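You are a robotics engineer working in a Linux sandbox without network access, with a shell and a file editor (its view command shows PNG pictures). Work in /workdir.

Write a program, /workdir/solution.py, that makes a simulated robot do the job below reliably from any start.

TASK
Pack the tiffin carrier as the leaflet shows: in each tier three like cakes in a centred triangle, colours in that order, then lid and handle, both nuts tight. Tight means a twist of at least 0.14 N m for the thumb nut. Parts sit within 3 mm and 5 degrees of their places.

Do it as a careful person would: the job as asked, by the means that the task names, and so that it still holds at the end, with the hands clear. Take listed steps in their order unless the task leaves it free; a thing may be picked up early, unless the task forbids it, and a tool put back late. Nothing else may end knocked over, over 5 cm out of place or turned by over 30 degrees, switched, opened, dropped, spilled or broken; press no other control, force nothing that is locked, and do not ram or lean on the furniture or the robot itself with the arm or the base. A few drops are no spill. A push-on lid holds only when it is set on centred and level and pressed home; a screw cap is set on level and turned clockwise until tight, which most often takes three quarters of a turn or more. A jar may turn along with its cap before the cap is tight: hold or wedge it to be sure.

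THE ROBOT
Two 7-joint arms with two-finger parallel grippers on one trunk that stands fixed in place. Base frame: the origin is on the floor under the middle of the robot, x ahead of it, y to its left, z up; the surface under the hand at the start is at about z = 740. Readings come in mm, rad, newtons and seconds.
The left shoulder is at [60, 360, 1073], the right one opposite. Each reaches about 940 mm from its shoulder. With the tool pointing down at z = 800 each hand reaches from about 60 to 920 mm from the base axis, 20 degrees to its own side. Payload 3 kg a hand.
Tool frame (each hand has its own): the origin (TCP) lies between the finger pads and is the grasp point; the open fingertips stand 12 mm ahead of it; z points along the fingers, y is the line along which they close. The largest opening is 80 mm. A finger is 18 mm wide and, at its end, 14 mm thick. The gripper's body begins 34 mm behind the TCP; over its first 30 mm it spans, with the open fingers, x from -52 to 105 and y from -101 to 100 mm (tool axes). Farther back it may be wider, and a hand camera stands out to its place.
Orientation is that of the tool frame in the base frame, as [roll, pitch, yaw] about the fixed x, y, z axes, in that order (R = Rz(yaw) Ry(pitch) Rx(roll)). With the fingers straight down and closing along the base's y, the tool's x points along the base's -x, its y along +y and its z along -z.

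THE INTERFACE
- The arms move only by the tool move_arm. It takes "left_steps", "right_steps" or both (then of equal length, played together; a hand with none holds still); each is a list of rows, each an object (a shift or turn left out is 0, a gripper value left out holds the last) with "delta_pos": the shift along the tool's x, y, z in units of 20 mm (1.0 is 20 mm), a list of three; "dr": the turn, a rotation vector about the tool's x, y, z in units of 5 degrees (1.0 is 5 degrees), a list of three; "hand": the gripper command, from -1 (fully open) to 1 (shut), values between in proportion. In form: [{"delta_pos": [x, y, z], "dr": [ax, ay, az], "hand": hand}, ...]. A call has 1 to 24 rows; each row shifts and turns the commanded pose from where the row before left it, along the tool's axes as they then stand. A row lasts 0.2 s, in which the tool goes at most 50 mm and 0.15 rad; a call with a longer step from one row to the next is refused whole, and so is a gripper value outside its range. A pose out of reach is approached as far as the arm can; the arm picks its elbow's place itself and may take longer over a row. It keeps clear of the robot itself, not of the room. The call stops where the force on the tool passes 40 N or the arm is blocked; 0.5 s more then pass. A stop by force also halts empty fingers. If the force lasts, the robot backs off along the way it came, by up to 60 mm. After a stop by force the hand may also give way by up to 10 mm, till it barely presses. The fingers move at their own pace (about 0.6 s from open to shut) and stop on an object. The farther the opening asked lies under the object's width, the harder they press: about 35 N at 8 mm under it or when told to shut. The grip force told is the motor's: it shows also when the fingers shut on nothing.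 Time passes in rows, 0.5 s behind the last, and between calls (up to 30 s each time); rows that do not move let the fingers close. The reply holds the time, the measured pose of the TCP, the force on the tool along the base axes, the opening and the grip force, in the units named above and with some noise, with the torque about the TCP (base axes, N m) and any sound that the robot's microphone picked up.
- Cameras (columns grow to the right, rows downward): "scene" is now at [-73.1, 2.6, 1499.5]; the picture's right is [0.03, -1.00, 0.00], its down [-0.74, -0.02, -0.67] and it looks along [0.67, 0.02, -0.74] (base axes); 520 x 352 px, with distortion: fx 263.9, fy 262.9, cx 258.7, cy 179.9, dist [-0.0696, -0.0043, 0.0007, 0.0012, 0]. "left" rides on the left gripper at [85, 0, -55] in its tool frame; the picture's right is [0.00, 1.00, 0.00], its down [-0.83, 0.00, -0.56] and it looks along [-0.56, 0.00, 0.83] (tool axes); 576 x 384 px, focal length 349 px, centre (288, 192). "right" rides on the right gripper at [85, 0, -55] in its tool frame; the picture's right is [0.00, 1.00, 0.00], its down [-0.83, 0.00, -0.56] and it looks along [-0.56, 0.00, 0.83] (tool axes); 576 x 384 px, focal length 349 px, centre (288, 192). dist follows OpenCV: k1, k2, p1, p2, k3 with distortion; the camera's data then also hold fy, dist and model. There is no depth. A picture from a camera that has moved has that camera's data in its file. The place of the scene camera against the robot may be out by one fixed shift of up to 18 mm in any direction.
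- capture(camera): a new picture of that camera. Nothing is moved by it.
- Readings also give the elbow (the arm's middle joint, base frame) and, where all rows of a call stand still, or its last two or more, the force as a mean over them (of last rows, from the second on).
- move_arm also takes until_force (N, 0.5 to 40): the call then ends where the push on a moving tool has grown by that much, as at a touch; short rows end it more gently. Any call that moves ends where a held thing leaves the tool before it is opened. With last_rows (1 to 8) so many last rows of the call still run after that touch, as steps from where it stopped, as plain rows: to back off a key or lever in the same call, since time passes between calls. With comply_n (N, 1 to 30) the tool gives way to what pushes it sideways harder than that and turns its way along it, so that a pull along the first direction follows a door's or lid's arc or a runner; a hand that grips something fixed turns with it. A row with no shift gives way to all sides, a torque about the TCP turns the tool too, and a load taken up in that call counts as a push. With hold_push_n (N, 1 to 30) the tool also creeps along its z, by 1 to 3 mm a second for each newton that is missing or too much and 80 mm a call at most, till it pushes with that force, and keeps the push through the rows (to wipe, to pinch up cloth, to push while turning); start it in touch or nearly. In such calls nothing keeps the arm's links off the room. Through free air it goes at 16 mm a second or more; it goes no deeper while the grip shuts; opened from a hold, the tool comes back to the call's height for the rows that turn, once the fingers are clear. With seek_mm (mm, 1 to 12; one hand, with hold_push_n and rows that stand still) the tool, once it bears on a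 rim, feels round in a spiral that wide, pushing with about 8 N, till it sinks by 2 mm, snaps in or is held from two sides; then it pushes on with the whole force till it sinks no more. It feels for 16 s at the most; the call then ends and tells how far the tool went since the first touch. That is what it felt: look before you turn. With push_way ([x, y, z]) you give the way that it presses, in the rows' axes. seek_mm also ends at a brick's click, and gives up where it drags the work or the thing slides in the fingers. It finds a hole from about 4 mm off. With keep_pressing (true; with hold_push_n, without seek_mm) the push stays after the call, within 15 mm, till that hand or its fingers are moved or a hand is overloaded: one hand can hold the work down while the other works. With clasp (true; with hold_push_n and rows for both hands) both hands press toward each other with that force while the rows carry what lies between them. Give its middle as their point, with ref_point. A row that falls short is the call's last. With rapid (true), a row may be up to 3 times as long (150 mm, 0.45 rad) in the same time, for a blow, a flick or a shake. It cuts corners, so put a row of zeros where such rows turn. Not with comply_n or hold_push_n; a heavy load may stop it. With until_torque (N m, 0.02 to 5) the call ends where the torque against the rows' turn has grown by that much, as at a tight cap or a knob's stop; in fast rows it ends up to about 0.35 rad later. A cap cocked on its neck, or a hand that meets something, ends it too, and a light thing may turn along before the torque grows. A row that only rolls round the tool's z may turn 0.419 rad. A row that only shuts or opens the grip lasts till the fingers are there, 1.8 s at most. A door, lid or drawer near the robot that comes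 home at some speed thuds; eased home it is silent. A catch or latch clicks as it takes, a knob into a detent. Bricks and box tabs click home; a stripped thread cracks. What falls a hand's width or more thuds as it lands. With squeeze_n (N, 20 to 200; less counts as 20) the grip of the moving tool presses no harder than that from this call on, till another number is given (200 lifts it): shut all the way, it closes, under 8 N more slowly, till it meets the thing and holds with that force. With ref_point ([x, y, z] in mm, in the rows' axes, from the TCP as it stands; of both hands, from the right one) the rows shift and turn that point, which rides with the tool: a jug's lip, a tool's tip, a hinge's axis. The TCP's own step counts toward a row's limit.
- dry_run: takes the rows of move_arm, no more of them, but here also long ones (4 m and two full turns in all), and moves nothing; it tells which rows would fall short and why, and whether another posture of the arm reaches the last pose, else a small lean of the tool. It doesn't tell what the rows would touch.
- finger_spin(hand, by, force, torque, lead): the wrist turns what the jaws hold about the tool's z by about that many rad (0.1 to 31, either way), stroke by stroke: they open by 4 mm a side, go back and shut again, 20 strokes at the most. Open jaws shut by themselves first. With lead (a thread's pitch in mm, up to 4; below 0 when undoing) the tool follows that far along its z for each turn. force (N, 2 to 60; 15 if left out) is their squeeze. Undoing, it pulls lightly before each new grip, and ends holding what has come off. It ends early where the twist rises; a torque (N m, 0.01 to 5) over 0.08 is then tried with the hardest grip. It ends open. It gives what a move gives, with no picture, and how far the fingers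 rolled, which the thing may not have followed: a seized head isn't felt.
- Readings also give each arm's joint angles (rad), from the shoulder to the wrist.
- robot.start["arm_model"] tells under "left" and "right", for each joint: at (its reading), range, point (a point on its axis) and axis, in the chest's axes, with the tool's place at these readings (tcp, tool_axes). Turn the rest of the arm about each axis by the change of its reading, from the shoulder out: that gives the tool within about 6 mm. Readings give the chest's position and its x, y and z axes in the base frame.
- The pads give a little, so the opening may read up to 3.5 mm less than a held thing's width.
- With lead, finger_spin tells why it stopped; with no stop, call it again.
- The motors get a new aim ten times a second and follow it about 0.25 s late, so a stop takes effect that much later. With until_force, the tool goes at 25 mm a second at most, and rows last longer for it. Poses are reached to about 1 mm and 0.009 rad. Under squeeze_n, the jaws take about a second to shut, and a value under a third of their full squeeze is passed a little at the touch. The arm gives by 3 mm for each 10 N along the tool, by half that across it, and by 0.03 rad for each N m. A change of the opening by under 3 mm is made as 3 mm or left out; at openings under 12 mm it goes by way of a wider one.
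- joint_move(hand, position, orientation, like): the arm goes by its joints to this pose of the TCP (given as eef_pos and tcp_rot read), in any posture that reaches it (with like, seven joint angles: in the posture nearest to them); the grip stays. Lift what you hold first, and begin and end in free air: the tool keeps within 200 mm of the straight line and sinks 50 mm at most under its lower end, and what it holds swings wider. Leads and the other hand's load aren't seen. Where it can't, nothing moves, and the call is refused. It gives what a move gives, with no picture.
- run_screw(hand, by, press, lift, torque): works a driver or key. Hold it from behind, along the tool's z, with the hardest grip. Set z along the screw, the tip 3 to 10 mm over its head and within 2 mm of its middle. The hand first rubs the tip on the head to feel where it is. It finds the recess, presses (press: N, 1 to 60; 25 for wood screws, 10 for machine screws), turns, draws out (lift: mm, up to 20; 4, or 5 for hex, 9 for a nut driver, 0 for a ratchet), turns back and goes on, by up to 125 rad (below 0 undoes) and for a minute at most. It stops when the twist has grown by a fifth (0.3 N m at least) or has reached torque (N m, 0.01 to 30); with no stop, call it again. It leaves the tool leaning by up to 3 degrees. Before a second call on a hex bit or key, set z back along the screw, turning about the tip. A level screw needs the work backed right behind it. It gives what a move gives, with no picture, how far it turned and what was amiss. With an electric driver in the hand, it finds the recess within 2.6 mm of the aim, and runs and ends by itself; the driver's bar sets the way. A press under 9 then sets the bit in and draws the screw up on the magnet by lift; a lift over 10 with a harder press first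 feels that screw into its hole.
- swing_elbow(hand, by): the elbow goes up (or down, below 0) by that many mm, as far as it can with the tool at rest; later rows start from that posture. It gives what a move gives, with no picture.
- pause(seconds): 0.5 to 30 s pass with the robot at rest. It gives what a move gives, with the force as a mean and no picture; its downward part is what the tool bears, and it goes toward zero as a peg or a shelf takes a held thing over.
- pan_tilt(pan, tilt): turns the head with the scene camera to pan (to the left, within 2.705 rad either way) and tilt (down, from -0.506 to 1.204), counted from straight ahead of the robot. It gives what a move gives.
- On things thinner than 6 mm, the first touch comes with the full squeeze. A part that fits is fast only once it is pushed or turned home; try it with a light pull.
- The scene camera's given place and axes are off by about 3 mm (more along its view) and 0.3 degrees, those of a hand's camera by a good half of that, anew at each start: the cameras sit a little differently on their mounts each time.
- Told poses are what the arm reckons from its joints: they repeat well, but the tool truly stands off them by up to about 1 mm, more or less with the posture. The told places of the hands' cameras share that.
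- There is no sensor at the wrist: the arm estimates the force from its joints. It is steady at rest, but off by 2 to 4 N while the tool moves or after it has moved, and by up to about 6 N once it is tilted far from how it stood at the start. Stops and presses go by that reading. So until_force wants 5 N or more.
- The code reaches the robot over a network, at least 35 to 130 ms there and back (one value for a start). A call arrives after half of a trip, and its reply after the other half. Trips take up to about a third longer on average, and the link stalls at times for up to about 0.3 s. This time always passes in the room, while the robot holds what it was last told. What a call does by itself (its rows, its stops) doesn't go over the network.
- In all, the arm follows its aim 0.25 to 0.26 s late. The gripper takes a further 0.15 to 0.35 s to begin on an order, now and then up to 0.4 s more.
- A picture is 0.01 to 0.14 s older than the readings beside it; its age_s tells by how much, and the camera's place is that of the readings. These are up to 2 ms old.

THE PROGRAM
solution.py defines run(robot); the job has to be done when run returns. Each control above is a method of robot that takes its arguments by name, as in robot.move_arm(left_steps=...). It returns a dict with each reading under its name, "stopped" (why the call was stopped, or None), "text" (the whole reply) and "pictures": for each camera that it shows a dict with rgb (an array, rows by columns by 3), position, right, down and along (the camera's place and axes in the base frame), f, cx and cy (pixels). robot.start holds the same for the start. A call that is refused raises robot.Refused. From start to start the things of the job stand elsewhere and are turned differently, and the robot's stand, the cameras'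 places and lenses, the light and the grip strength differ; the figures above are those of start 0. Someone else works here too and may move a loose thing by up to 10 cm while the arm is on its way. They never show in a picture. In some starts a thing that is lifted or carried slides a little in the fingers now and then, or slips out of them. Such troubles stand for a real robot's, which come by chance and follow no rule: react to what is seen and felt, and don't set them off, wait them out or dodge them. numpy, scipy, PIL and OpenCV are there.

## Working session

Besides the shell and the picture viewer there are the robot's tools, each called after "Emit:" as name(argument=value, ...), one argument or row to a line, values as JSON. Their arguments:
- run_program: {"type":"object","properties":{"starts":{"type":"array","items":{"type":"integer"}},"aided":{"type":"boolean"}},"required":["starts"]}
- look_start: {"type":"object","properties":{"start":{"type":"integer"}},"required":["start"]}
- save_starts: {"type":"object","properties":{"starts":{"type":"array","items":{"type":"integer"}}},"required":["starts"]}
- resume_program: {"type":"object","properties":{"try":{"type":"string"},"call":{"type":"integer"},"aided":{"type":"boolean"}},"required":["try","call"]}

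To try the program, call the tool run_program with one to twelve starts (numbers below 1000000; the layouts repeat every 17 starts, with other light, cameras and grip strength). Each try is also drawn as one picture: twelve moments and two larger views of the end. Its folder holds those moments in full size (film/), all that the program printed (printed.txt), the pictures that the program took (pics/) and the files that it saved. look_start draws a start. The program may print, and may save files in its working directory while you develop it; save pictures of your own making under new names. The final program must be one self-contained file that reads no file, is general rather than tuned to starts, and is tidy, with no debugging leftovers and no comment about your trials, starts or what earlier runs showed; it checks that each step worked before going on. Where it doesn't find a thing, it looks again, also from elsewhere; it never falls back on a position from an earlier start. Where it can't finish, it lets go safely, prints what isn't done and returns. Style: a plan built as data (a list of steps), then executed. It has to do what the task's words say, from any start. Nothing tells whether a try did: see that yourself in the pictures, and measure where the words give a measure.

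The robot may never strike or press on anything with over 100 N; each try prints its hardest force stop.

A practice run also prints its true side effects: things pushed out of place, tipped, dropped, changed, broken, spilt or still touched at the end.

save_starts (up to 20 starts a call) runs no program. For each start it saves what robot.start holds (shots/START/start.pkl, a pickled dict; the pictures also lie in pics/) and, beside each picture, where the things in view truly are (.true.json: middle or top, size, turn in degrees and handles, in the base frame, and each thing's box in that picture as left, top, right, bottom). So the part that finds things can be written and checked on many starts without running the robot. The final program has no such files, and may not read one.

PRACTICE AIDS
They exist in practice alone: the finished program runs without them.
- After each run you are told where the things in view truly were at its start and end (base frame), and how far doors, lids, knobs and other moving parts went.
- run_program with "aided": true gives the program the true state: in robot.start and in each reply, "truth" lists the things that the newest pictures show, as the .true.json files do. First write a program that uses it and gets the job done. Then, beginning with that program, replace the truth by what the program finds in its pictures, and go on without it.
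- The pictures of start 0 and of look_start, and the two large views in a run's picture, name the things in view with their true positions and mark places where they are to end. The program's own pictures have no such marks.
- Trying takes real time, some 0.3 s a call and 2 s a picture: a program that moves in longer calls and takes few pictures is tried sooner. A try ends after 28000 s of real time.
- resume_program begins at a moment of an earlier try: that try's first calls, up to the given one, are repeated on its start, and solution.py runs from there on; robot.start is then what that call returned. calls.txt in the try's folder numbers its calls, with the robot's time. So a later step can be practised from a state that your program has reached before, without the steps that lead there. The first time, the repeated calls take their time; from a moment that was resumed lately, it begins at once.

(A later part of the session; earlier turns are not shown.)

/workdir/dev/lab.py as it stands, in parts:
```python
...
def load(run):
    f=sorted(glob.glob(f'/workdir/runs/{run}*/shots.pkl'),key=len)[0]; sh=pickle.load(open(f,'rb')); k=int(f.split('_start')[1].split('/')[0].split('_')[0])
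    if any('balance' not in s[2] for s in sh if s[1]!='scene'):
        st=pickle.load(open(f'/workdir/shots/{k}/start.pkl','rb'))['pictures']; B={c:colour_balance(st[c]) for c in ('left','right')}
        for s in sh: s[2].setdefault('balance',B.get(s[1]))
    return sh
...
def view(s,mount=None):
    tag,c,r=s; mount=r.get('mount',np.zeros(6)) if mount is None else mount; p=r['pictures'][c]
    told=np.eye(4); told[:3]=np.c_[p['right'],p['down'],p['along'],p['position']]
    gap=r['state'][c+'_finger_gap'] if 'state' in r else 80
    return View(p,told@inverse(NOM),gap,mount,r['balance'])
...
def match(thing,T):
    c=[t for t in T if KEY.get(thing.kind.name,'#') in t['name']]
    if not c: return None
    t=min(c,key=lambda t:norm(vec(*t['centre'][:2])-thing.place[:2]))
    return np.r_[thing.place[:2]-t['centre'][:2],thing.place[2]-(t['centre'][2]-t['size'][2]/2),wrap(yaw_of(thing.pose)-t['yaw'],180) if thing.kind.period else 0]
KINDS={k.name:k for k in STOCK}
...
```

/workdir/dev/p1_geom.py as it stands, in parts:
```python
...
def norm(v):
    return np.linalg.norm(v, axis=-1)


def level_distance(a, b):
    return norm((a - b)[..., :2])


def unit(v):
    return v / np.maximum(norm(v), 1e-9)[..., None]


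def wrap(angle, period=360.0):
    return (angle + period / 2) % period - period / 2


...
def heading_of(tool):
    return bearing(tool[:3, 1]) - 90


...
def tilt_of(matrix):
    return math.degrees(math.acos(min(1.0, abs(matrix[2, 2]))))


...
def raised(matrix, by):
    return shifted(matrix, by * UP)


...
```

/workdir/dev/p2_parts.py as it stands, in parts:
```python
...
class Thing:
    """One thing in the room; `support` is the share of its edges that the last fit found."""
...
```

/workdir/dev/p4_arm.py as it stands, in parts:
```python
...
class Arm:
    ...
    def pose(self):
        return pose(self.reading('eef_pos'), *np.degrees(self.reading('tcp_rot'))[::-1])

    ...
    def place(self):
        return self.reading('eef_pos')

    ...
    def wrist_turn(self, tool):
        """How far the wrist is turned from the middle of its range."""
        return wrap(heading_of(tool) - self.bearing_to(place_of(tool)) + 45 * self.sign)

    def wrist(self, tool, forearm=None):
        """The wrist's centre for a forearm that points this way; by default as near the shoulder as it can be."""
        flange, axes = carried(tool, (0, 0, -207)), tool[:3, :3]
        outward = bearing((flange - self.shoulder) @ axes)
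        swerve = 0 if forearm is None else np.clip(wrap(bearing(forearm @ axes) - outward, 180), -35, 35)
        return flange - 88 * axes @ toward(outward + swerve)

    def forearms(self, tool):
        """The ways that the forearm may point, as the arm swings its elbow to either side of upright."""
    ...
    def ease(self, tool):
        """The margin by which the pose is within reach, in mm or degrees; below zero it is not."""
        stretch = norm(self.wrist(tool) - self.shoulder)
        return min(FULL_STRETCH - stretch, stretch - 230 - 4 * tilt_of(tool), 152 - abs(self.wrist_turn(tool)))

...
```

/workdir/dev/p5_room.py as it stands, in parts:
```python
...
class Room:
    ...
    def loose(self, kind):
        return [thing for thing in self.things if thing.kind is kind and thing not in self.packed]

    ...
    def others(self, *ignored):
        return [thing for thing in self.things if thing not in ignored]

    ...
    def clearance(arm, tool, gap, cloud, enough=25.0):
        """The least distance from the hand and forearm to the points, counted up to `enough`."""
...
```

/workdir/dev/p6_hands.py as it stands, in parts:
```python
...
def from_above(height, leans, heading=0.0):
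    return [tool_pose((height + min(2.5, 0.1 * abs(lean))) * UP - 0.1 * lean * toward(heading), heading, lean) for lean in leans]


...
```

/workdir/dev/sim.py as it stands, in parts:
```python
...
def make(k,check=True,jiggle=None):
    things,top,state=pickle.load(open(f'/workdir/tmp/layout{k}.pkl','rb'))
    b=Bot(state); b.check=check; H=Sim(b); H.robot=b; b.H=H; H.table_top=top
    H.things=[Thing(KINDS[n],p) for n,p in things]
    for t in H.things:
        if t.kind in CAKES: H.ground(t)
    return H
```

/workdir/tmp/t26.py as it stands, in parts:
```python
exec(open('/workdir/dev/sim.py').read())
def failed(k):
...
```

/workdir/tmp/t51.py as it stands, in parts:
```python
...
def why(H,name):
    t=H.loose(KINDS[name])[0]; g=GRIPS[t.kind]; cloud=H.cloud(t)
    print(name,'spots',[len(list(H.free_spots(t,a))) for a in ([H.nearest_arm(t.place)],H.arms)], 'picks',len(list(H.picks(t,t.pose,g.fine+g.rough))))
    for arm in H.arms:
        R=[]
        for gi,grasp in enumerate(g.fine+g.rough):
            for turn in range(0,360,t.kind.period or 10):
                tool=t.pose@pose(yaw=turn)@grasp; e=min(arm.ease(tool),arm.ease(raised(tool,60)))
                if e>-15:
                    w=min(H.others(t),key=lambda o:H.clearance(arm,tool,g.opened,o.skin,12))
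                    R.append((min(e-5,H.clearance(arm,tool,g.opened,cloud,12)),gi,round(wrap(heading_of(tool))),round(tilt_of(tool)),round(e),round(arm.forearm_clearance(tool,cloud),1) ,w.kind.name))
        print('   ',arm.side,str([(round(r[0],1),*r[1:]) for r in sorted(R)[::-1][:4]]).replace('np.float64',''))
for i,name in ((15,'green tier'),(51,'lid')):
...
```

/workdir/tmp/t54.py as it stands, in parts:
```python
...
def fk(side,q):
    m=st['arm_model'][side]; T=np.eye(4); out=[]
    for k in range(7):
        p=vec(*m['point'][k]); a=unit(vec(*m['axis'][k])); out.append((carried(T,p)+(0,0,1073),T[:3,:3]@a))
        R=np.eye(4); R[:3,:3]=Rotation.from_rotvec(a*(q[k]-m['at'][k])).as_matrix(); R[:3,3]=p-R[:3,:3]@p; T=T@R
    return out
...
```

View /workdir/tmp/s.png

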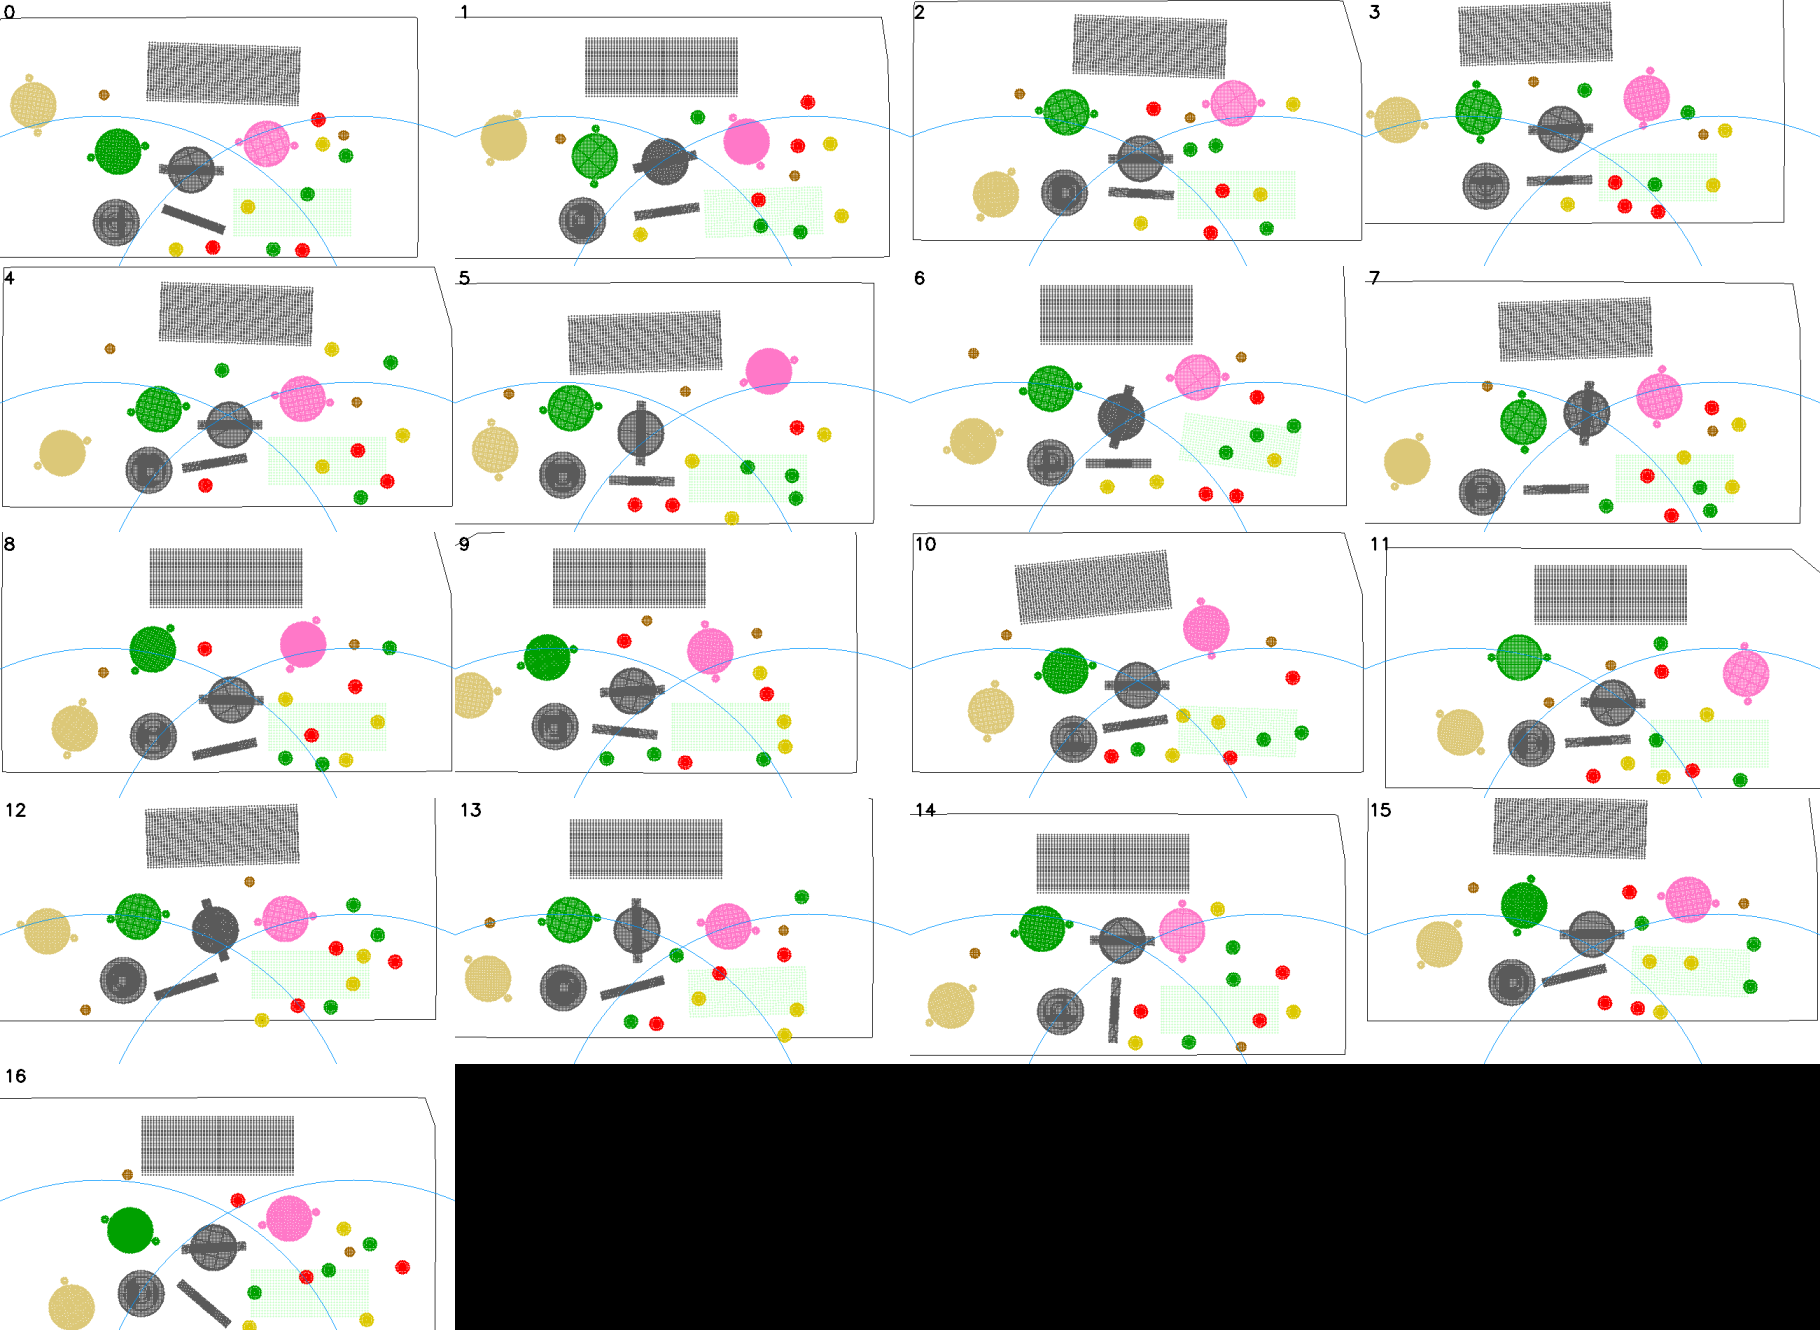

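```bash
cd /workdir && cat > tmp/t61.py <<'E'
exec(open('/workdir/dev/sim.py').read())
for k in range(17):
    H=make(k); R=sorted(((min(level_distance(t.place,a.shoulder) for a in H.arms),t.kind.name) for t in H.things if t.kind in GRIPS),reverse=True)
    print(k,[(int(r),n) for r,n in R[:4]])
H=make(12); t=max(H.loose(NUT),key=lambda t:t.place[0]); arm=H.arms[1]; print(t.place)
for lean in (-30,-35,-40,-46,-52,35,46):
    R=[]
    for turn in range(0,360,5):
        tool=t.pose@pose(yaw=turn)@from_above(NUT_GRIP,[lean])[0]
        R.append((min(arm.ease(tool),arm.ease(raised(tool,60))),round(wrap(heading_of(tool))),round(arm.wrist_turn(tool)),{o.kind.name:round(H.clearance(arm,tool,44,o.skin,12),1) for o in H.others(t) if H.clearance(arm,tool,44,o.skin,12)<12}))
    R.sort(key=lambda r:-r[0]); print(lean,str([(round(r[0],1),*r[1:]) for r in R[:2]]).replace('np.float64','')[:600])
E
python3 tmp/t61.py; ls runs | tail -30; for r in runs/045*; do echo $r; cat $r/printed.txt | tail -8; done
```

```text
0 [(798, 'thumb nut'), (793, 'cream tier'), (734, 'red cake'), (704, 'pink tier')]
1 [(799, 'green cake'), (777, 'red cake'), (692, 'cream tier'), (688, 'pink tier')]
2 [(821, 'red cake'), (802, 'thumb nut'), (779, 'pink tier'), (776, 'yellow cake')]
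3 [(879, 'green cake'), (858, 'thumb nut'), (815, 'pink tier'), (753, 'green cake')]
4 [(845, 'green cake'), (833, 'yellow cake'), (833, 'thumb nut'), (801, 'green cake')]
5 [(793, 'thumb nut'), (777, 'pink tier'), (717, 'thumb nut'), (665, 'green tier')]
6 [(827, 'thumb nut'), (812, 'thumb nut'), (774, 'pink tier'), (728, 'green tier')]
7 [(734, 'frame'), (729, 'thumb nut'), (716, 'pink tier'), (664, 'red cake')]
8 [(793, 'red cake'), (762, 'pink tier'), (748, 'thumb nut'), (748, 'green tier')]
9 [(856, 'thumb nut'), (794, 'thumb nut'), (782, 'red cake'), (780, 'pink tier')]
10 [(811, 'pink tier'), (775, 'thumb nut'), (757, 'thumb nut'), (726, 'frame')]
11 [(768, 'green cake'), (754, 'thumb nut'), (727, 'green tier'), (690, 'red cake')]
12 [(882, 'thumb nut'), (765, 'frame'), (764, 'green cake'), (749, 'pink tier')]
13 [(787, 'green cake'), (739, 'pink tier'), (738, 'thumb nut'), (728, 'frame')]
14 [(763, 'yellow cake'), (734, 'frame'), (727, 'pink tier'), (701, 'green tier')]
15 [(840, 'red cake'), (813, 'thumb nut'), (783, 'pink tier'), (780, 'green tier')]
16 [(757, 'thumb nut'), (755, 'red cake'), (654, 'pink tier'), (632, 'frame')]
[890.8  -63.06 739.98]
-30 [((-9.3), -160, 135, {'frame': (-41.6), 'pink tier': (5.3)}), ((-9.5), -165, 130, {'frame': (-45.5), 'pink tier': (8.5)})]
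-35 [((-2.3), -160, 135, {'frame': (-55.5), 'pink tier': (1.0)}), ((-2.5), -165, 130, {'frame': (-58.8), 'pink tier': (4.0)})]
-40 [((2.5), -160, 135, {'frame': (-53.4), 'pink tier': (-3.6)}), ((2.3), -165, 130, {'frame': (-62.0), 'pink tier': (0.1)})]
-46 [((5.4), -160, 135, {'tray': (-21.2), 'leaflet': (7.1), 'frame': (-27.9), 'lid': (7.1), 'handle': (7.1), 'green tier': (7.1), 'pink tier': (-12.2), 'cream tier': (7.1), 'red cake': (7.1), 'green cake': (7.1), 'yellow cake': (7.1), 'thumb nut': (7.1)}), ((5.3), -165, 130, {'tray': (-18.1), 'leaflet': (7.1), 'frame': (-47.5), 'lid': (7.1), 'handle': (7.1), 'green tier': (7.1), 'pink tier': (-9.2), 'cream tier': (7.1), 'red cake': (7.1), 'green cake': (7.1), 'yellow cake': (7.1), 'thumb nut': (7.1)})]
-52 [((5.8), -175, 120, {'tray': (-20.9), 'leaflet': (0.2), 'frame': (-47.1), 'lid': (0.2), 'handle': (0.2), 'green tier': (0.2), 'pink tier': (-12.8), 'cream tier': (0.2), 'red cake': (0.2), 'green cake': (0.2), 'yellow cake': (0.2), 'thumb nut': (0.2)}), ((5.6), -150, 145, {'tray': (-30.2), 'leaflet': (0.2), 'frame': (0.2), 'lid': (0.2), 'handle': (0.2), 'green tier': (0.2), 'pink tier': (-28.1), 'cream tier': (0.2), 'red cake': (0.2), 'green cake': (0.2), 'yellow cake': (0.2), 'thumb nut': (0.2)})]
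35 [((-2.3), 20, -45, {'tray': (-9.7), 'leaflet': (-9.7), 'frame': (-55.5), 'lid': (-9.7), 'handle': (-9.7), 'green tier': (-9.7), 'pink tier': (-13.5), 'cream tier': (-9.7), 'red cake': (-9.7), 'green cake': (-9.7), 'yellow cake': (-9.7), 'thumb nut': (-9.7)}), ((-2.5), 15, -50, {'tray': (-9.7), 'leaflet': (-9.7), 'frame': (-58.8), 'lid': (-9.7), 'handle': (-9.7), 'green tier': (-9.7), 'pink tier': (-9.7), 'cream tier': (-9.7), 'red cake': (-9.7), 'green cake': (-9.7), 'yellow cake': (-9.7), 'thumb nut': (-9.7)})]
46 [((5.4), 20, -45, {'tray': (-31.2), 'leaflet': (-31.2), 'frame': (-31.2), 'lid': (-31.2), 'handle': (-31.2), 'green tier': (-31.2), 'pink tier': (-31.2), 'cream tier': (-31.2), 'red cake': (-31.2), 'green cake': (-31.2), 'yellow cake': (-31.2), 'thumb nut': (-31.2)}), ((5.3), 15, -50, {'tray': (-31.2), 'leaflet': (-31.2), 'frame': (-47.5), 'lid': (-31.2), 'handle': (-31.2), 'green tier': (-31.2), 'pink tier': (-31.2), 'cream tier': (-31.2), 'red cake': (-31.2), 'green cake': (-31.2), 'yellow cake': (-31.2), 'thumb nut': (-31.2)})]
029_start1
030_start3
030_start4
031_start3
032_start3
032_start4
033_start3
034_start3
035_start3
036_start3
037_start3
038_start3
039_start3
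040_start3
041_start3
042_start3
043_start3
044_start19
044_start22
044_start24
044_start29
045_start20
045_start21
045_start41
045_start46
046_start41
047_start41
048_start41
049_start41
050_start41
runs/045_start20
stand the frame within reach: there is no way to fetch the green tier
stand the frame within reach: there is no way to fetch the lid
stand the frame within reach: there is no way to fetch the lid
stand the frame within reach: there is no way to fetch the lid
stand the frame within reach: there is no way to fetch the lid
Not done: stand the frame within reach, green tier onto the rods, three red cakes, pink tier onto the rods, three green cakes, cream tier onto the rods, three yellow cakes, lid, handle, first thumb nut, second thumb nut
runs/045_start21
stand the frame within reach: the left arm stopped short: stopped in row 3 (left hand): the arm was blocked (forearm on something outside); the commanded pose is now the measured one
stand the frame within reach: the left arm stopped short: the left forearm leant on something, up to 14 N
three green cakes: no arm can pack the green cake
three green cakes: no arm can pack the green cake
three green cakes: no arm can pack the green cake
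three green cakes: no arm can pack the green cake
three green cakes: no arm can pack the green cake
Not done: three green cakes, cream tier onto the rods, three yellow cakes, lid, handle, first thumb nut, second thumb nut
runs/045_start41
three yellow cakes: the yellow cake is not in the hand
The carrier is packed.
runs/045_start46
three yellow cakes: the yellow cake is not in the hand
three yellow cakes: not found: yellow cake
three yellow cakes: not found: yellow cake
three yellow cakes: not found: yellow cake
three yellow cakes: not found: yellow cake
Not done: three yellow cakes, lid, handle, first thumb nut, second thumb nut
```

```bash
cd /workdir && for r in runs/044*; do echo $r; cat $r/printed.txt | tail -8; done; grep -n "nut" runs/044_start29/notes.txt | head -20; python3 - <<'E'
import pickle
s=pickle.load(open('/workdir/shots/12/start.pkl','rb'))
print(s['arm_model']['right'])
E
ls tmp/t4*.py tmp/t5*.py; cat tmp/t55.py | head -50
```

```text
runs/044_start19
second thumb nut: the thumb nut does not go onto the rods
second thumb nut: the thumb nut does not go onto the rods
second thumb nut: the thumb nut cannot be made out in the hand
second thumb nut: the carrier is not where it was
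second thumb nut: the thumb nut does not go onto the rods
Not done: second thumb nut
runs/044_start22
second thumb nut: the carrier is not where it was
second thumb nut: the thumb nut does not go onto the rods
second thumb nut: the carrier is not where it was
second thumb nut: the carrier is not where it was
second thumb nut: the carrier is not where it was
Not done: second thumb nut
runs/044_start24
stand the frame within reach: the fingers met something above the frame
stand the frame within reach: the left arm stopped short: the left forearm leant on something, up to 6 N
stand the frame within reach: the fingers met something above the frame
stand the frame within reach: the left arm stopped short: the left forearm leant on something, up to 9 N
stand the frame within reach: the fingers met something above the frame
The hands are not clear: the left arm stopped short: the left forearm leant on something, up to 8 N
Not done: stand the frame within reach, green tier onto the rods, three red cakes, pink tier onto the rods, three green cakes, cream tier onto the rods, three yellow cakes, lid, handle, first thumb nut, second thumb nut
runs/044_start29
second thumb nut: the carrier is not where it was
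second thumb nut: the thumb nut is not on its rod
second thumb nut: there is no way to fetch the thumb nut
second thumb nut: there is no way to fetch the thumb nut
second thumb nut: there is no way to fetch the thumb nut
Not done: second thumb nut
349:[120] 1008s l under gap 44.2 grip 0.0 Fz 2.1 thumb nut [524.23 404.02 740.01] yaw -0.0 in hand [ 0.31  0.55 65.89] tilt 0.0 sup 1.00/152
350:        thumb nut [524.24 404.36 740.06] yaw -0.0 in hand [ 0.52  0.81 65.84] tilt 0.0 sup 1.00/76
351:[120] 1013s l taken gap 25.3 grip 33.3 Fz 2.4 thumb nut [524.26 404.18 740.  ] yaw 0.0 in hand [ 0.04  0.2  15.6 ] tilt 0.0 sup 1.00/152
353:[121] 1021s l sight gap 25.3 grip 32.7 Fz 1.6 thumb nut [736.13  89.5  936.9 ] yaw 58.0 in hand [ 0.04  0.2  15.6 ] tilt 0.3 sup 1.00/152
354:        thumb nut [736.13  90.11 936.95] yaw 58.0 in hand [-0.16  0.79 15.55] tilt 0.6 sup 0.69/47
355:        thumb nut [740.38  91.22 935.56] yaw 58.4 in hand [-4.54  0.52 16.94] tilt 8.3 sup 0.54/36
359:[122] 1028s l sight gap 25.3 grip 32.9 Fz 3.2 thumb nut [736.56  90.24 915.85] yaw 58.0 in hand [-0.16  0.79 15.55] tilt 0.1 sup 1.00/152
360:        thumb nut [736.41  89.69 915.98] yaw 58.0 in hand [ 0.15  0.31 15.42] tilt 0.2 sup 0.68/44
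361:        thumb nut [741.12  91.47 922.68] yaw 58.3 in hand [-4.86  0.56  8.71] tilt 7.9 sup 0.54/28
363:        thumb nut [736.41  89.69 915.98] yaw 58.0 in hand [ 0.15  0.31 15.42] tilt 0.2 sup 1.00/152
367:[124] 1039s l nut gap 44.2 grip 0.0 Fz 2.6 thumb nut [736.67  89.9  915.55] yaw -161.9 in hand [-0.72  0.53 60.35] tilt 0.1 sup 0.93/141
409:[126] 1301s l nut gap 40.0 grip 0.0 Fz 2.1 thumb nut [735.08  88.61 909.57] yaw -161.9 in hand [ 1.58  0.9  61.33] tilt 0.2 sup 0.91/139
411:[126] 1301s l staging gap 40.0 grip 0.0 Fz 2.1 thumb nut [888.23 -61.88 739.95] yaw 0.0  tilt 0.0 sup 1.00/228
412:[128] 1323s r under gap 43.8 grip 0.1 Fz 1.2 thumb nut [889.1  -61.82 740.07] yaw -0.0 in hand [-47.3   -0.52  50.69] tilt 0.0 sup 1.00/228
413:        thumb nut [889.06 -61.89 740.17] yaw -0.0 in hand [-47.28  -0.48  50.56] tilt 0.0 sup 1.00/76
414:[128] 1329s r taken gap 25.0 grip 33.3 Fz 2.7 thumb nut [889.02 -61.86 740.  ] yaw -0.0 in hand [-9.8   0.21 14.89] tilt 0.0 sup 1.00/228
423:[146] 1431s r under gap 44.2 grip 0.0 Fz 1.1 thumb nut [ 779.78 -179.99  740.1 ] yaw 0.0 in hand [-0.37 -0.07 64.7 ] tilt 0.0 sup 1.00/228
424:        thumb nut [ 780.36 -180.05  740.34] yaw -0.0 in hand [-0.69 -0.55 64.46] tilt 0.0 sup 1.00/76
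425:[146] 1437s r taken gap 25.0 grip 32.9 Fz 2.6 thumb nut [ 779.99 -180.08  740.  ] yaw -0.0 in hand [ 0.37  0.15 14.8 ] tilt 0.0 sup 1.00/228
427:[147] 1446s r sight gap 25.0 grip 32.7 Fz 0.6 thumb nut [581.66  52.77 935.6 ] yaw 18.9 in hand [ 0.37  0.15 14.8 ] tilt 0.3 sup 1.00/228
{'at': [0.13875, 0.18291, 0.0843, 1.8867, -0.01763, 1.07285, 0.23021], 'range': [[-2.86234, 2.86234], [-1.72788, 1.72788], [-2.86234, 2.86234], [0.10472, 3.03687], [-2.86234, 2.86234], [-0.57596, 3.12414], [-3.64774, 2.07694]], 'point': [[60.0, -360.0, 0.0], [60.0, -360.0, 0.0], [116.9, -352.0, 310.7], [196.0, -334.0, 295.8], [563.2, -249.5, 184.8], [563.2, -249.5, 184.8], [648.8, -229.4, 77.8]], 'axis': [[0.0, 0.0, 1.0], [-0.1384, 0.9904, 0.0], [0.1801, 0.0252, 0.9833], [-0.2199, 0.9754, 0.0153], [0.8554, 0.2003, -0.4777], [-0.2281, 0.9736, -0.0002], [0.0, -0.0002, -1.0]], 'slides': [False, False, False, False, False, False, False], 'tcp': [648.8, -229.4, -22.2], 'tool_axes': [[-1.0, 0.0001, 0.0], [0.0001, 1.0, -0.0002], [0.0, -0.0002, -1.0]]}
tmp/t4.py
tmp/t5.py
tmp/t50.py
tmp/t51.py
tmp/t52.py
tmp/t53.py
tmp/t54.py
tmp/t55.py
tmp/t56.py
tmp/t57.py
tmp/t58.py
exec(open('/workdir/tmp/t54.py').read().split("if __name__")[0])
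for c,p,rot,q,elb,name in rows:
    if p[2]>900: continue
    arm=H.arms[c=='right']; tool=pose(p,*np.degrees(rot)[::-1]); J=fk(c,q); W,along=J[4][0],J[4][1]; along=along*np.sign(along@(W-J[3][0]))
    out=toward(arm.bearing_to(vec(*p))); lean=math.degrees(math.asin(tool[:3,2]@out))
    w0=arm.wrist(tool); o=unit(w0-arm.shoulder); up=unit(UP-o[2]*o); sw=math.degrees(math.atan2(-along@np.cross(o,up),-along@up))*arm.sign
    fl=carried(tool,(0,0,-207)); u0=unit(fl-w0); u=unit(fl-W); phi=math.degrees(math.atan2(np.cross(u0,u)@tool[:3,2],u0@u))*arm.sign
    R.append((lean,norm(w0-arm.shoulder),sw,phi,math.degrees(q[5]),math.degrees(math.asin(along[2])),arm.wrist_turn(tool)*arm.sign))
R=np.array(R); print(len(R))
for lo,hi in((200,400),(400,500),(500,600),(600,650),(650,680),(680,720)):
    s=R[(R[:,1]>=lo)&(R[:,1]<hi)]
    print(lo,hi,len(s),'swing',np.percentile(s[:,2],[0,5,50,95,100]).round(),'phi',np.percentile(s[:,3],[0,5,50,95,100]).round(),'dip',np.percentile(s[:,5],[0,50,95,100]).round())
print(R[np.argsort(-R[:,0])[:12]].round())
for lo,hi in((-160,-100),(-100,-50),(-50,0),(0,50),(50,100),(100,160)):
    s=R[(R[:,6]>=lo)&(R[:,6]<hi)]
    if len(s): print('turn',lo,hi,len(s),'swing',np.percentile(s[:,2],[0,5,50,95,100]).round(),'phi',np.percentile(s[:,3],[0,5,50,95,100]).round())
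```

```bash
cd /workdir && cat tmp/t54.py; python3 tmp/t55.py; cat > tmp/t62.py <<'E'
exec(open('/workdir/tmp/t54.py').read().split("if __name__")[0])
sh=load('044_start29'); st=sh[128][2]['state']; c='right'; arm=H.arms[1]
tool=pose(st[c+'_eef_pos'],*np.degrees(st[c+'_tcp_rot'])[::-1]); q=st[c+'_joint angles']; J=fk(c,q)
print(np.degrees(q),[j for j in J],arm.wrist(tool),arm.forearms(tool),arm.ease(tool))
for al in arm.forearms(tool): print(al, arm.sign*unit(np.cross(tool[:3,2],al)), arm.wrist(tool,al))
E
python3 tmp/t62.py
```

```text
exec(open('/workdir/dev/lab.py').read())
rows=pickle.load(open('/workdir/tmp/joints.pkl','rb')); st=pickle.load(open('/workdir/shots/0/start.pkl','rb'))
def fk(side,q):
    m=st['arm_model'][side]; T=np.eye(4); out=[]
    for k in range(7):
        p=vec(*m['point'][k]); a=unit(vec(*m['axis'][k])); out.append((carried(T,p)+(0,0,1073),T[:3,:3]@a))
        R=np.eye(4); R[:3,:3]=Rotation.from_rotvec(a*(q[k]-m['at'][k])).as_matrix(); R[:3,3]=p-R[:3,:3]@p; T=T@R
    return out
H=room_at(load('045_start20')[8]); R=[]
if __name__=='__main__':
  for c,p,rot,q,elb,name in rows:
    arm=H.arms[c=='right']; tool=pose(p,*np.degrees(rot)[::-1]); J=fk(c,q); W,along=J[4][0],-J[4][1]
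    out=toward(arm.bearing_to(vec(*p))); lean=math.degrees(math.asin(tool[:3,2]@out)); side=math.degrees(math.asin(tool[:3,2]@np.cross(UP,out)))*arm.sign
    w0=arm.wrist(tool); o=unit(w0-arm.shoulder); up=unit(UP-o[2]*o); sw=math.degrees(math.atan2(-along@np.cross(o,up),-along@up))*arm.sign
    R.append((lean,side,norm(w0-arm.shoulder),sw,math.degrees(q[4])*arm.sign,math.degrees(q[5]),norm(W-w0),(W-w0)[2],p[2],math.degrees(math.asin(along[2]))))
  R=np.array(R); print('lean side stretch swing q5 q6 |dW| dWz z dip'); k=np.argsort(-R[:,0]); print(R[k[:12]].round()); 
  sel=R[R[:,0]>15]; print(len(sel)); print(sel[np.argsort(-sel[:,6])[:25]].round())
  for lo,hi in((-40,-15),(-15,-5),(-5,5),(5,15),(15,25),(25,32),(32,60)):
    s=R[(R[:,0]>=lo)&(R[:,0]<hi)]; print(lo,hi,len(s),'swing',np.percentile(s[:,3],[0,5,50,95,100]).round(),'dW',np.percentile(s[:,6],[50,95,100]).round(),'q6',np.percentile(s[:,5],[0,50]).round())
467
200 400 56 swing [-18. -12.  -2.   5.  19.] phi [-33. -14.   7.  30.  42.] dip [-77. -69. -58. -57.]
400 500 87 swing [-25. -16.  -6.   2.  60.] phi [-45. -12.   8.  27.  35.] dip [-68. -58. -50. -22.]
500 600 127 swing [-51. -29. -10.  22.  75.] phi [-40. -19.   9.  25.  32.] dip [-58. -46. -37. -14.]
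600 650 80 swing [-52. -37. -15.  37.  72.] phi [-34. -20.  10.  22.  26.] dip [-47. -36. -27.  -7.]
650 680 71 swing [-43. -32. -11.   9.  55.] phi [-23.  -3.   7.  16.  19.] dip [-39. -31. -24. -13.]
680 720 46 swing [-37. -31.  -9.  39.  72.] phi [-25. -19.   2.  25.  32.] dip [-34. -26. -18.  -7.]
[[  45.  693.  -32.   32.   11.  -33. -145.]
 [  41.  692.   -7.   31.   24.  -34. -113.]
 [  35.  680.  -33.   29.   23.  -33. -142.]
 [  24.  690.   68.  -25.   53.  -16.   39.]
 [  21.  694.  -19.    4.   35.  -33.   19.]
 [  21.  694.   -9.   -2.   35.  -34.   19.]
 [  14.  668.   -1.    2.   37.  -39.   48.]
 [  14.  665.   -2.    4.   41.  -35.   61.]
 [  13.  666.   -2.    4.   42.  -35.   61.]
 [  13.  687.   -5.    6.   47.  -30.   61.]
 [  13.  692.   -0.    3.   47.  -30.   61.]
 [  13.  676.  -18.   10.   41.  -35.   27.]]
turn -160 -100 7 swing [-48. -46. -33.  20.  31.] phi [-37. -20.  26.  32.  32.]
turn -100 -50 25 swing [-52. -49. -29.  26.  70.] phi [-34. -23.  19.  31.  35.]
turn -50 0 95 swing [-45. -31. -15.   1.  47.] phi [-33.  -2.  13.  28.  34.]
turn 0 50 119 swing [-38. -25.  -9.  29.  75.] phi [-38. -14.  11.  25.  32.]
turn 50 100 216 swing [-33. -24.  -6.  18.  72.] phi [-45. -20.  -0.  13.  42.]
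turn 100 160 5 swing [-14. -13. -12.   8.  12.] phi [ 1.  2.  4.  9. 10.]Traceback (most recent call last):
  File "/workdir/tmp/t62.py", line 3, in <module>
    tool=pose(st[c+'_eef_pos'],*np.degrees(st[c+'_tcp_rot'])[::-1]); q=st[c+'_joint angles']; J=fk(c,q)
                                                                                                ~~^^^^^
  File "<string>", line 4, in fk
KeyError: 'arm_model'
```

```bash
cd /workdir && cat tmp/t58.py | head -40; cat tmp/t57.py | head -30; grep -h " fill " runs/04[45]*/notes.txt | grep cake | grep -v "\[\] " | cut -d' ' -f11- | awk 'gsub(/\]/,"]")>=4' | head -30
```

```text
exec(open('/workdir/dev/lab.py').read())
ims=[]
for k in range(17):
    things,top,state=pickle.load(open(f'/workdir/tmp/layout{k}.pkl','rb')); L=[p for n,p in things if n=='leaflet'][0]
    sh=[s for s in survey_shots(k) if s[1]!='scene']; y,z=np.meshgrid(np.linspace(215,-215,320),np.linspace(270,0,220)); P=carried(L,np.stack([0.577*z+4,y,z],-1))
    best=None; acc=np.zeros((220,320,3)); w=np.zeros((220,320))
    for s in sh:
        v=view(s); uv=v.project(P); ok=(v.sample(v.open,uv)>0)&(w==0)
        if ok.mean()>.1: acc[ok]=v.sample(v.rgb,uv)[ok]; w[ok]=1
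    ims.append(np.clip(acc[...,::-1],0,255).astype(np.uint8))
tile(ims,5)
exec(open('/workdir/dev/lab.py').read())
sh=load('045_start21'); H=room_at(sh[106]); tier=H.one(PINK_TIER); cake=min(H.packed_of(PANDAN),key=lambda t:norm(t.place[:2]-(574,2)))
def rep():
    print(cake.place,[(p.arm.side,round(p.cost),p.gap,round(heading_of(p.tool)),round(tilt_of(p.tool))) for p in H.picks(cake,cake.pose,GRIPS[PANDAN].fine)])
    print(H.transfer(cake,cake.pose,[levelled(tier.pose)@pose(TRIANGLE[0])],GRIPS[PANDAN].fine) is not None, H.on_tray_edge(cake),H.off_tray(cake.place))
rep()
v=view(sh[106]); chart=Chart([v],cake.place-230,cake.place+230); found=list(H.recognise(PANDAN,chart,H.others(cake),cake.place[2])); print([desc(f) for f in found])
cake.pose=min(found,key=lambda o:norm(o.place-cake.place)).pose; rep()
```

```bash
cd /workdir && cat > tmp/t63.py <<'E'
exec(open('/workdir/dev/lab.py').read())
import re
for run in sorted(glob.glob('/workdir/runs/04[45]_*')):
    N=open(run+'/notes.txt').read().split('\n'); sh=load(run.split('/')[-1]); print(run)
    last={}
    for l in N:
        m=re.match(r'\[(\d+)\] \S+ (.) taken .* (\w+ cake) \[(.*?)\]',l)
        if m:
            i=int(m[1]); v=view(sh[i]); p=np.array(m[4].split(),float); T=sh[i][2].get('truth',[])
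            e=match(Thing(KINDS[m[3]],pose(p)),T)
            if e is not None: print('  ',i,m[2],m[3],'err tool xy',(np.r_[e[:2],0]@v.tool[:3,:3])[:2].round(1),'z %.0f'%p[2],'tilt %.0f'%tilt_of(v.tool))
        if ' fill ' in l and 'cake' in l and l.count(']')>=5:
            P=np.array(eval(l[l.index('[['):l.rindex(']')+1])); print('      seat errors',[round(min(norm((p-s)[:2]) for s in TRIANGLE),1) for p in P])
E
python3 tmp/t63.py | sed 's/np.float64//g'
```

```text
/workdir/runs/044_start19
   32 r red cake err tool xy [-0.9  0.3] z 740 tilt 0
   38 r red cake err tool xy [-0.4 -0.1] z 746 tilt 0
   46 r red cake err tool xy [-0.7  0.4] z 740 tilt 24
   48 r red cake err tool xy [-0.9  0. ] z 740 tilt 7
   62 r green cake err tool xy [0.  0.4] z 740 tilt 7
   68 r green cake err tool xy [-0.3 -0.2] z 740 tilt 7
   74 r green cake err tool xy [-0.7 -0. ] z 740 tilt 7
   88 r yellow cake err tool xy [-0.6 -0.6] z 740 tilt 7
   94 r yellow cake err tool xy [-0.6  0.5] z 740 tilt 7
   100 r yellow cake err tool xy [-0.7  0.2] z 746 tilt 1
/workdir/runs/044_start22
   27 l red cake err tool xy [-1.2 -0.1] z 740 tilt 0
   33 r red cake err tool xy [-0.4 -0.6] z 740 tilt 0
   39 l red cake err tool xy [-1.   0.1] z 740 tilt 8
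   53 r green cake err tool xy [-0.8  0.1] z 746 tilt 7
   59 r green cake err tool xy [-0.8  0.2] z 746 tilt 7
   65 r green cake err tool xy [-0.8  0.4] z 746 tilt 0
   67 l green cake err tool xy [-1.   0.1] z 740 tilt 7
   81 r yellow cake err tool xy [-1.1 -0. ] z 740 tilt 7
   87 r yellow cake err tool xy [-1.1  0.7] z 740 tilt 7
   93 l yellow cake err tool xy [-0.7  1.2] z 746 tilt 7
/workdir/runs/044_start24
/workdir/runs/044_start29
   32 r red cake err tool xy [ 0.4 -0.4] z 740 tilt 1
   38 r red cake err tool xy [ 0.3 -0.2] z 740 tilt 0
   44 r red cake err tool xy [0.4 0.7] z 743 tilt 0
   46 r red cake err tool xy [ 0.3 -0.7] z 740 tilt 7
   60 r green cake err tool xy [0.1 0.6] z 740 tilt 7
   66 r green cake err tool xy [-0.2 -0.2] z 740 tilt 7
   72 r green cake err tool xy [-0.1 -0. ] z 740 tilt 7
   86 r yellow cake err tool xy [-0.1 -0.1] z 740 tilt 7
   92 r yellow cake err tool xy [ 0.1 -0.1] z 746 tilt 7
   98 r yellow cake err tool xy [-0.9  0.1] z 746 tilt 7
/workdir/runs/045_start20
   11 l yellow cake err tool xy [2.  0.4] z 740 tilt 0
/workdir/runs/045_start21
   34 l red cake err tool xy [ 0.9 -1.4] z 740 tilt 0
   57 l red cake err tool xy [-0.2  1.9] z 740 tilt 7
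   65 r red cake err tool xy [ 1.1 -0.3] z 746 tilt 0
   71 r red cake err tool xy [-1.2  0.7] z 744 tilt 0
   73 r red cake err tool xy [-0.8 -0.2] z 740 tilt 7
   87 r green cake err tool xy [0.  0.2] z 740 tilt 7
   93 r green cake err tool xy [ 0.1 -0.3] z 740 tilt 7
   99 l green cake err tool xy [-0.5  2.1] z 740 tilt 24
   101 l green cake err tool xy [-1.2  0.5] z 740 tilt 7
/workdir/runs/045_start41
   30 r red cake err tool xy [-0.2  0.1] z 740 tilt 7
   36 r red cake err tool xy [0.3 0.6] z 740 tilt 1
   42 r red cake err tool xy [-0.2  0.4] z 746 tilt 7
   56 r green cake err tool xy [-0.1  0.2] z 740 tilt 7
   62 r green cake err tool xy [-0.2  0.4] z 740 tilt 7
   68 r green cake err tool xy [-0.4  0.6] z 746 tilt 7
   82 r yellow cake err tool xy [-0.8  0.2] z 740 tilt 7
   97 r yellow cake err tool xy [-0.3 -0.4] z 740 tilt 0
   103 r yellow cake err tool xy [-0.6  0.5] z 746 tilt 7
   109 r yellow cake err tool xy [-0.9  0.2] z 745 tilt 0
   112 r yellow cake err tool xy [-0.6  0.1] z 740 tilt 7
/workdir/runs/045_start46
   34 r red cake err tool xy [ 0.2 -0.1] z 740 tilt 0
   40 r red cake err tool xy [0.2 0.3] z 740 tilt 1
   46 r red cake err tool xy [0.9 0.3] z 742 tilt 1
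   48 r red cake err tool xy [-0.1 -0.6] z 740 tilt 7
   62 r green cake err tool xy [-0.1  0.9] z 740 tilt 7
   68 r green cake err tool xy [0.4 0.3] z 740 tilt 7
   74 r green cake err tool xy [-0.1  0.1] z 740 tilt 7
   88 l yellow cake err tool xy [0.2 0.1] z 740 tilt 7
   94 r yellow cake err tool xy [-0.3  0.2] z 746 tilt 7
   100 l yellow cake err tool xy [-0.3 -0.1] z 842 tilt 7
```

```bash
cd /workdir && grep -h -A3 " fill .*cake" runs/045_start21/notes.txt | head -30; cat > tmp/t64.py <<'E'
exec(open('/workdir/dev/lab.py').read())
import re
for run in sys.argv[1:]:
    N=open(run+'/notes.txt').read(); print(run)
    for m in re.finditer(r'\[(\d+)\] \S+ . fill .* (\w+ cake)\n\s+(\[.*\])',N):
        P=np.array(eval(m[3]))
        if len(P)>=1: print('  ',m[1],m[2],[tuple(min(((p-s)[:2] for s in TRIANGLE),key=norm).round(1).tolist()) for p in P])
E
python3 tmp/t64.py runs/04[45]_* | awk 'gsub(/\(/,"(")>=3 || /runs/'
```

```text
[55] 515s l fill gap 79.9 grip 0.0 Fz 0.1 red cake
        []
        0
[57] 530s l under gap 52.0 grip 0.1 Fz -0.8 red cake [682.39 320.   739.61] yaw -0.0 in hand [-8.02 -0.12 69.43] tilt 0.0 sup 1.00/144
--
[61] 571s l fill gap 79.9 grip 0.1 Fz -3.4 red cake
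        [[-23.3, -13.2, 7.8]]
        0
[63] 588s r under gap 51.7 grip 0.0 Fz 2.7 red cake [ 603.3 -373.   746.4] yaw 0.0 in hand [-0.29 -0.15 69.9 ] tilt 0.0 sup 1.00/135
--
[69] 634s l fill gap 79.9 grip 0.0 Fz 0.8 red cake
        [[-23.3, -13.4, 8.0], [22.0, -12.7, 8.0]]
        0
[69] 634s l staging gap 79.9 grip 0.0 Fz 0.8 red cake [ 513.52 -454.62  744.57] yaw -0.0  tilt 0.0 sup 1.00/72
--
[77] 721s l fill gap 79.9 grip 0.0 Fz -0.6 red cake
        [[-23.4, -12.9, 8.0], [21.9, -12.6, 8.0], [0.6, 24.8, 8.0]]
        0
[77] 721s l fill gap 79.9 grip 0.0 Fz -0.6 pink tier
--
[85] 780s l fill gap 79.9 grip 0.1 Fz 0.2 green cake
        []
        0
[87] 794s r under gap 51.7 grip 0.0 Fz 0.7 green cake [ 468.88 -380.9   740.1 ] yaw 0.0 in hand [-7.27 -0.71 73.15] tilt 0.0 sup 0.97/229
--
[91] 828s l fill gap 79.9 grip 0.0 Fz 0.4 green cake
        [[22.1, -12.9, 8.0]]
        0
[93] 840s r under gap 51.7 grip 0.1 Fz 1.4 green cake [ 854.02 -466.38  740.18] yaw 0.0 in hand [ 8.65 -0.35 72.91] tilt 0.0 sup 0.98/183
--
runs/044_start19
   52 red cake [(-0.6, 0.3), (-0.6, -0.5), (-0.7, -1.4)]
   78 green cake [(-0.6, 0.0), (-0.9, 0.0), (-1.0, 0.4)]
   104 yellow cake [(0.1, 0.2), (-0.4, 0.0), (-0.6, 0.3)]
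runs/044_start22
   43 red cake [(1.3, -1.0), (-0.5, 0.7), (0.6, -0.4)]
   71 green cake [(-0.7, 0.0), (-0.4, 0.1), (0.3, 0.4)]
   97 yellow cake [(-0.6, 0.3), (0.3, 0.7), (1.0, -0.7)]
runs/044_start24
runs/044_start29
   50 red cake [(-0.5, 0.2), (-0.1, 0.7), (0.2, -0.5)]
   76 green cake [(0.4, 0.8), (1.1, -0.2), (0.5, -1.1)]
   102 yellow cake [(0.1, 0.1), (0.6, 1.0), (-0.1, 0.8)]
runs/045_start20
runs/045_start21
   77 red cake [(-0.9, 0.1), (-0.6, 0.4), (0.6, -1.2)]
   105 green cake [(-0.5, 0.3), (-1.1, 0.3), (-0.2, 2.7)]
   120 green cake [(-0.6, 0.0), (-1.0, 0.1), (-0.0, 2.5)]
   135 green cake [(-0.7, 0.1), (-1.1, 0.2), (-0.0, 2.6)]
   150 green cake [(-0.6, -0.1), (-1.1, 0.0), (-0.2, 2.5)]
   165 green cake [(-0.7, 0.0), (-1.0, 0.0), (-0.1, 2.5)]
runs/045_start41
   46 red cake [(-0.3, -0.1), (-0.4, -0.5), (0.1, 0.7)]
   72 green cake [(-1.0, -1.0), (-0.7, 0.1), (-0.4, -0.8)]
   116 yellow cake [(-1.1, -0.5), (-1.2, 0.7), (-0.2, -0.4)]
runs/045_start46
   52 red cake [(0.4, -0.4), (0.4, 0.0), (0.4, 0.2)]
   78 green cake [(0.4, 0.3), (0.4, 0.0), (0.6, 0.9)]
```

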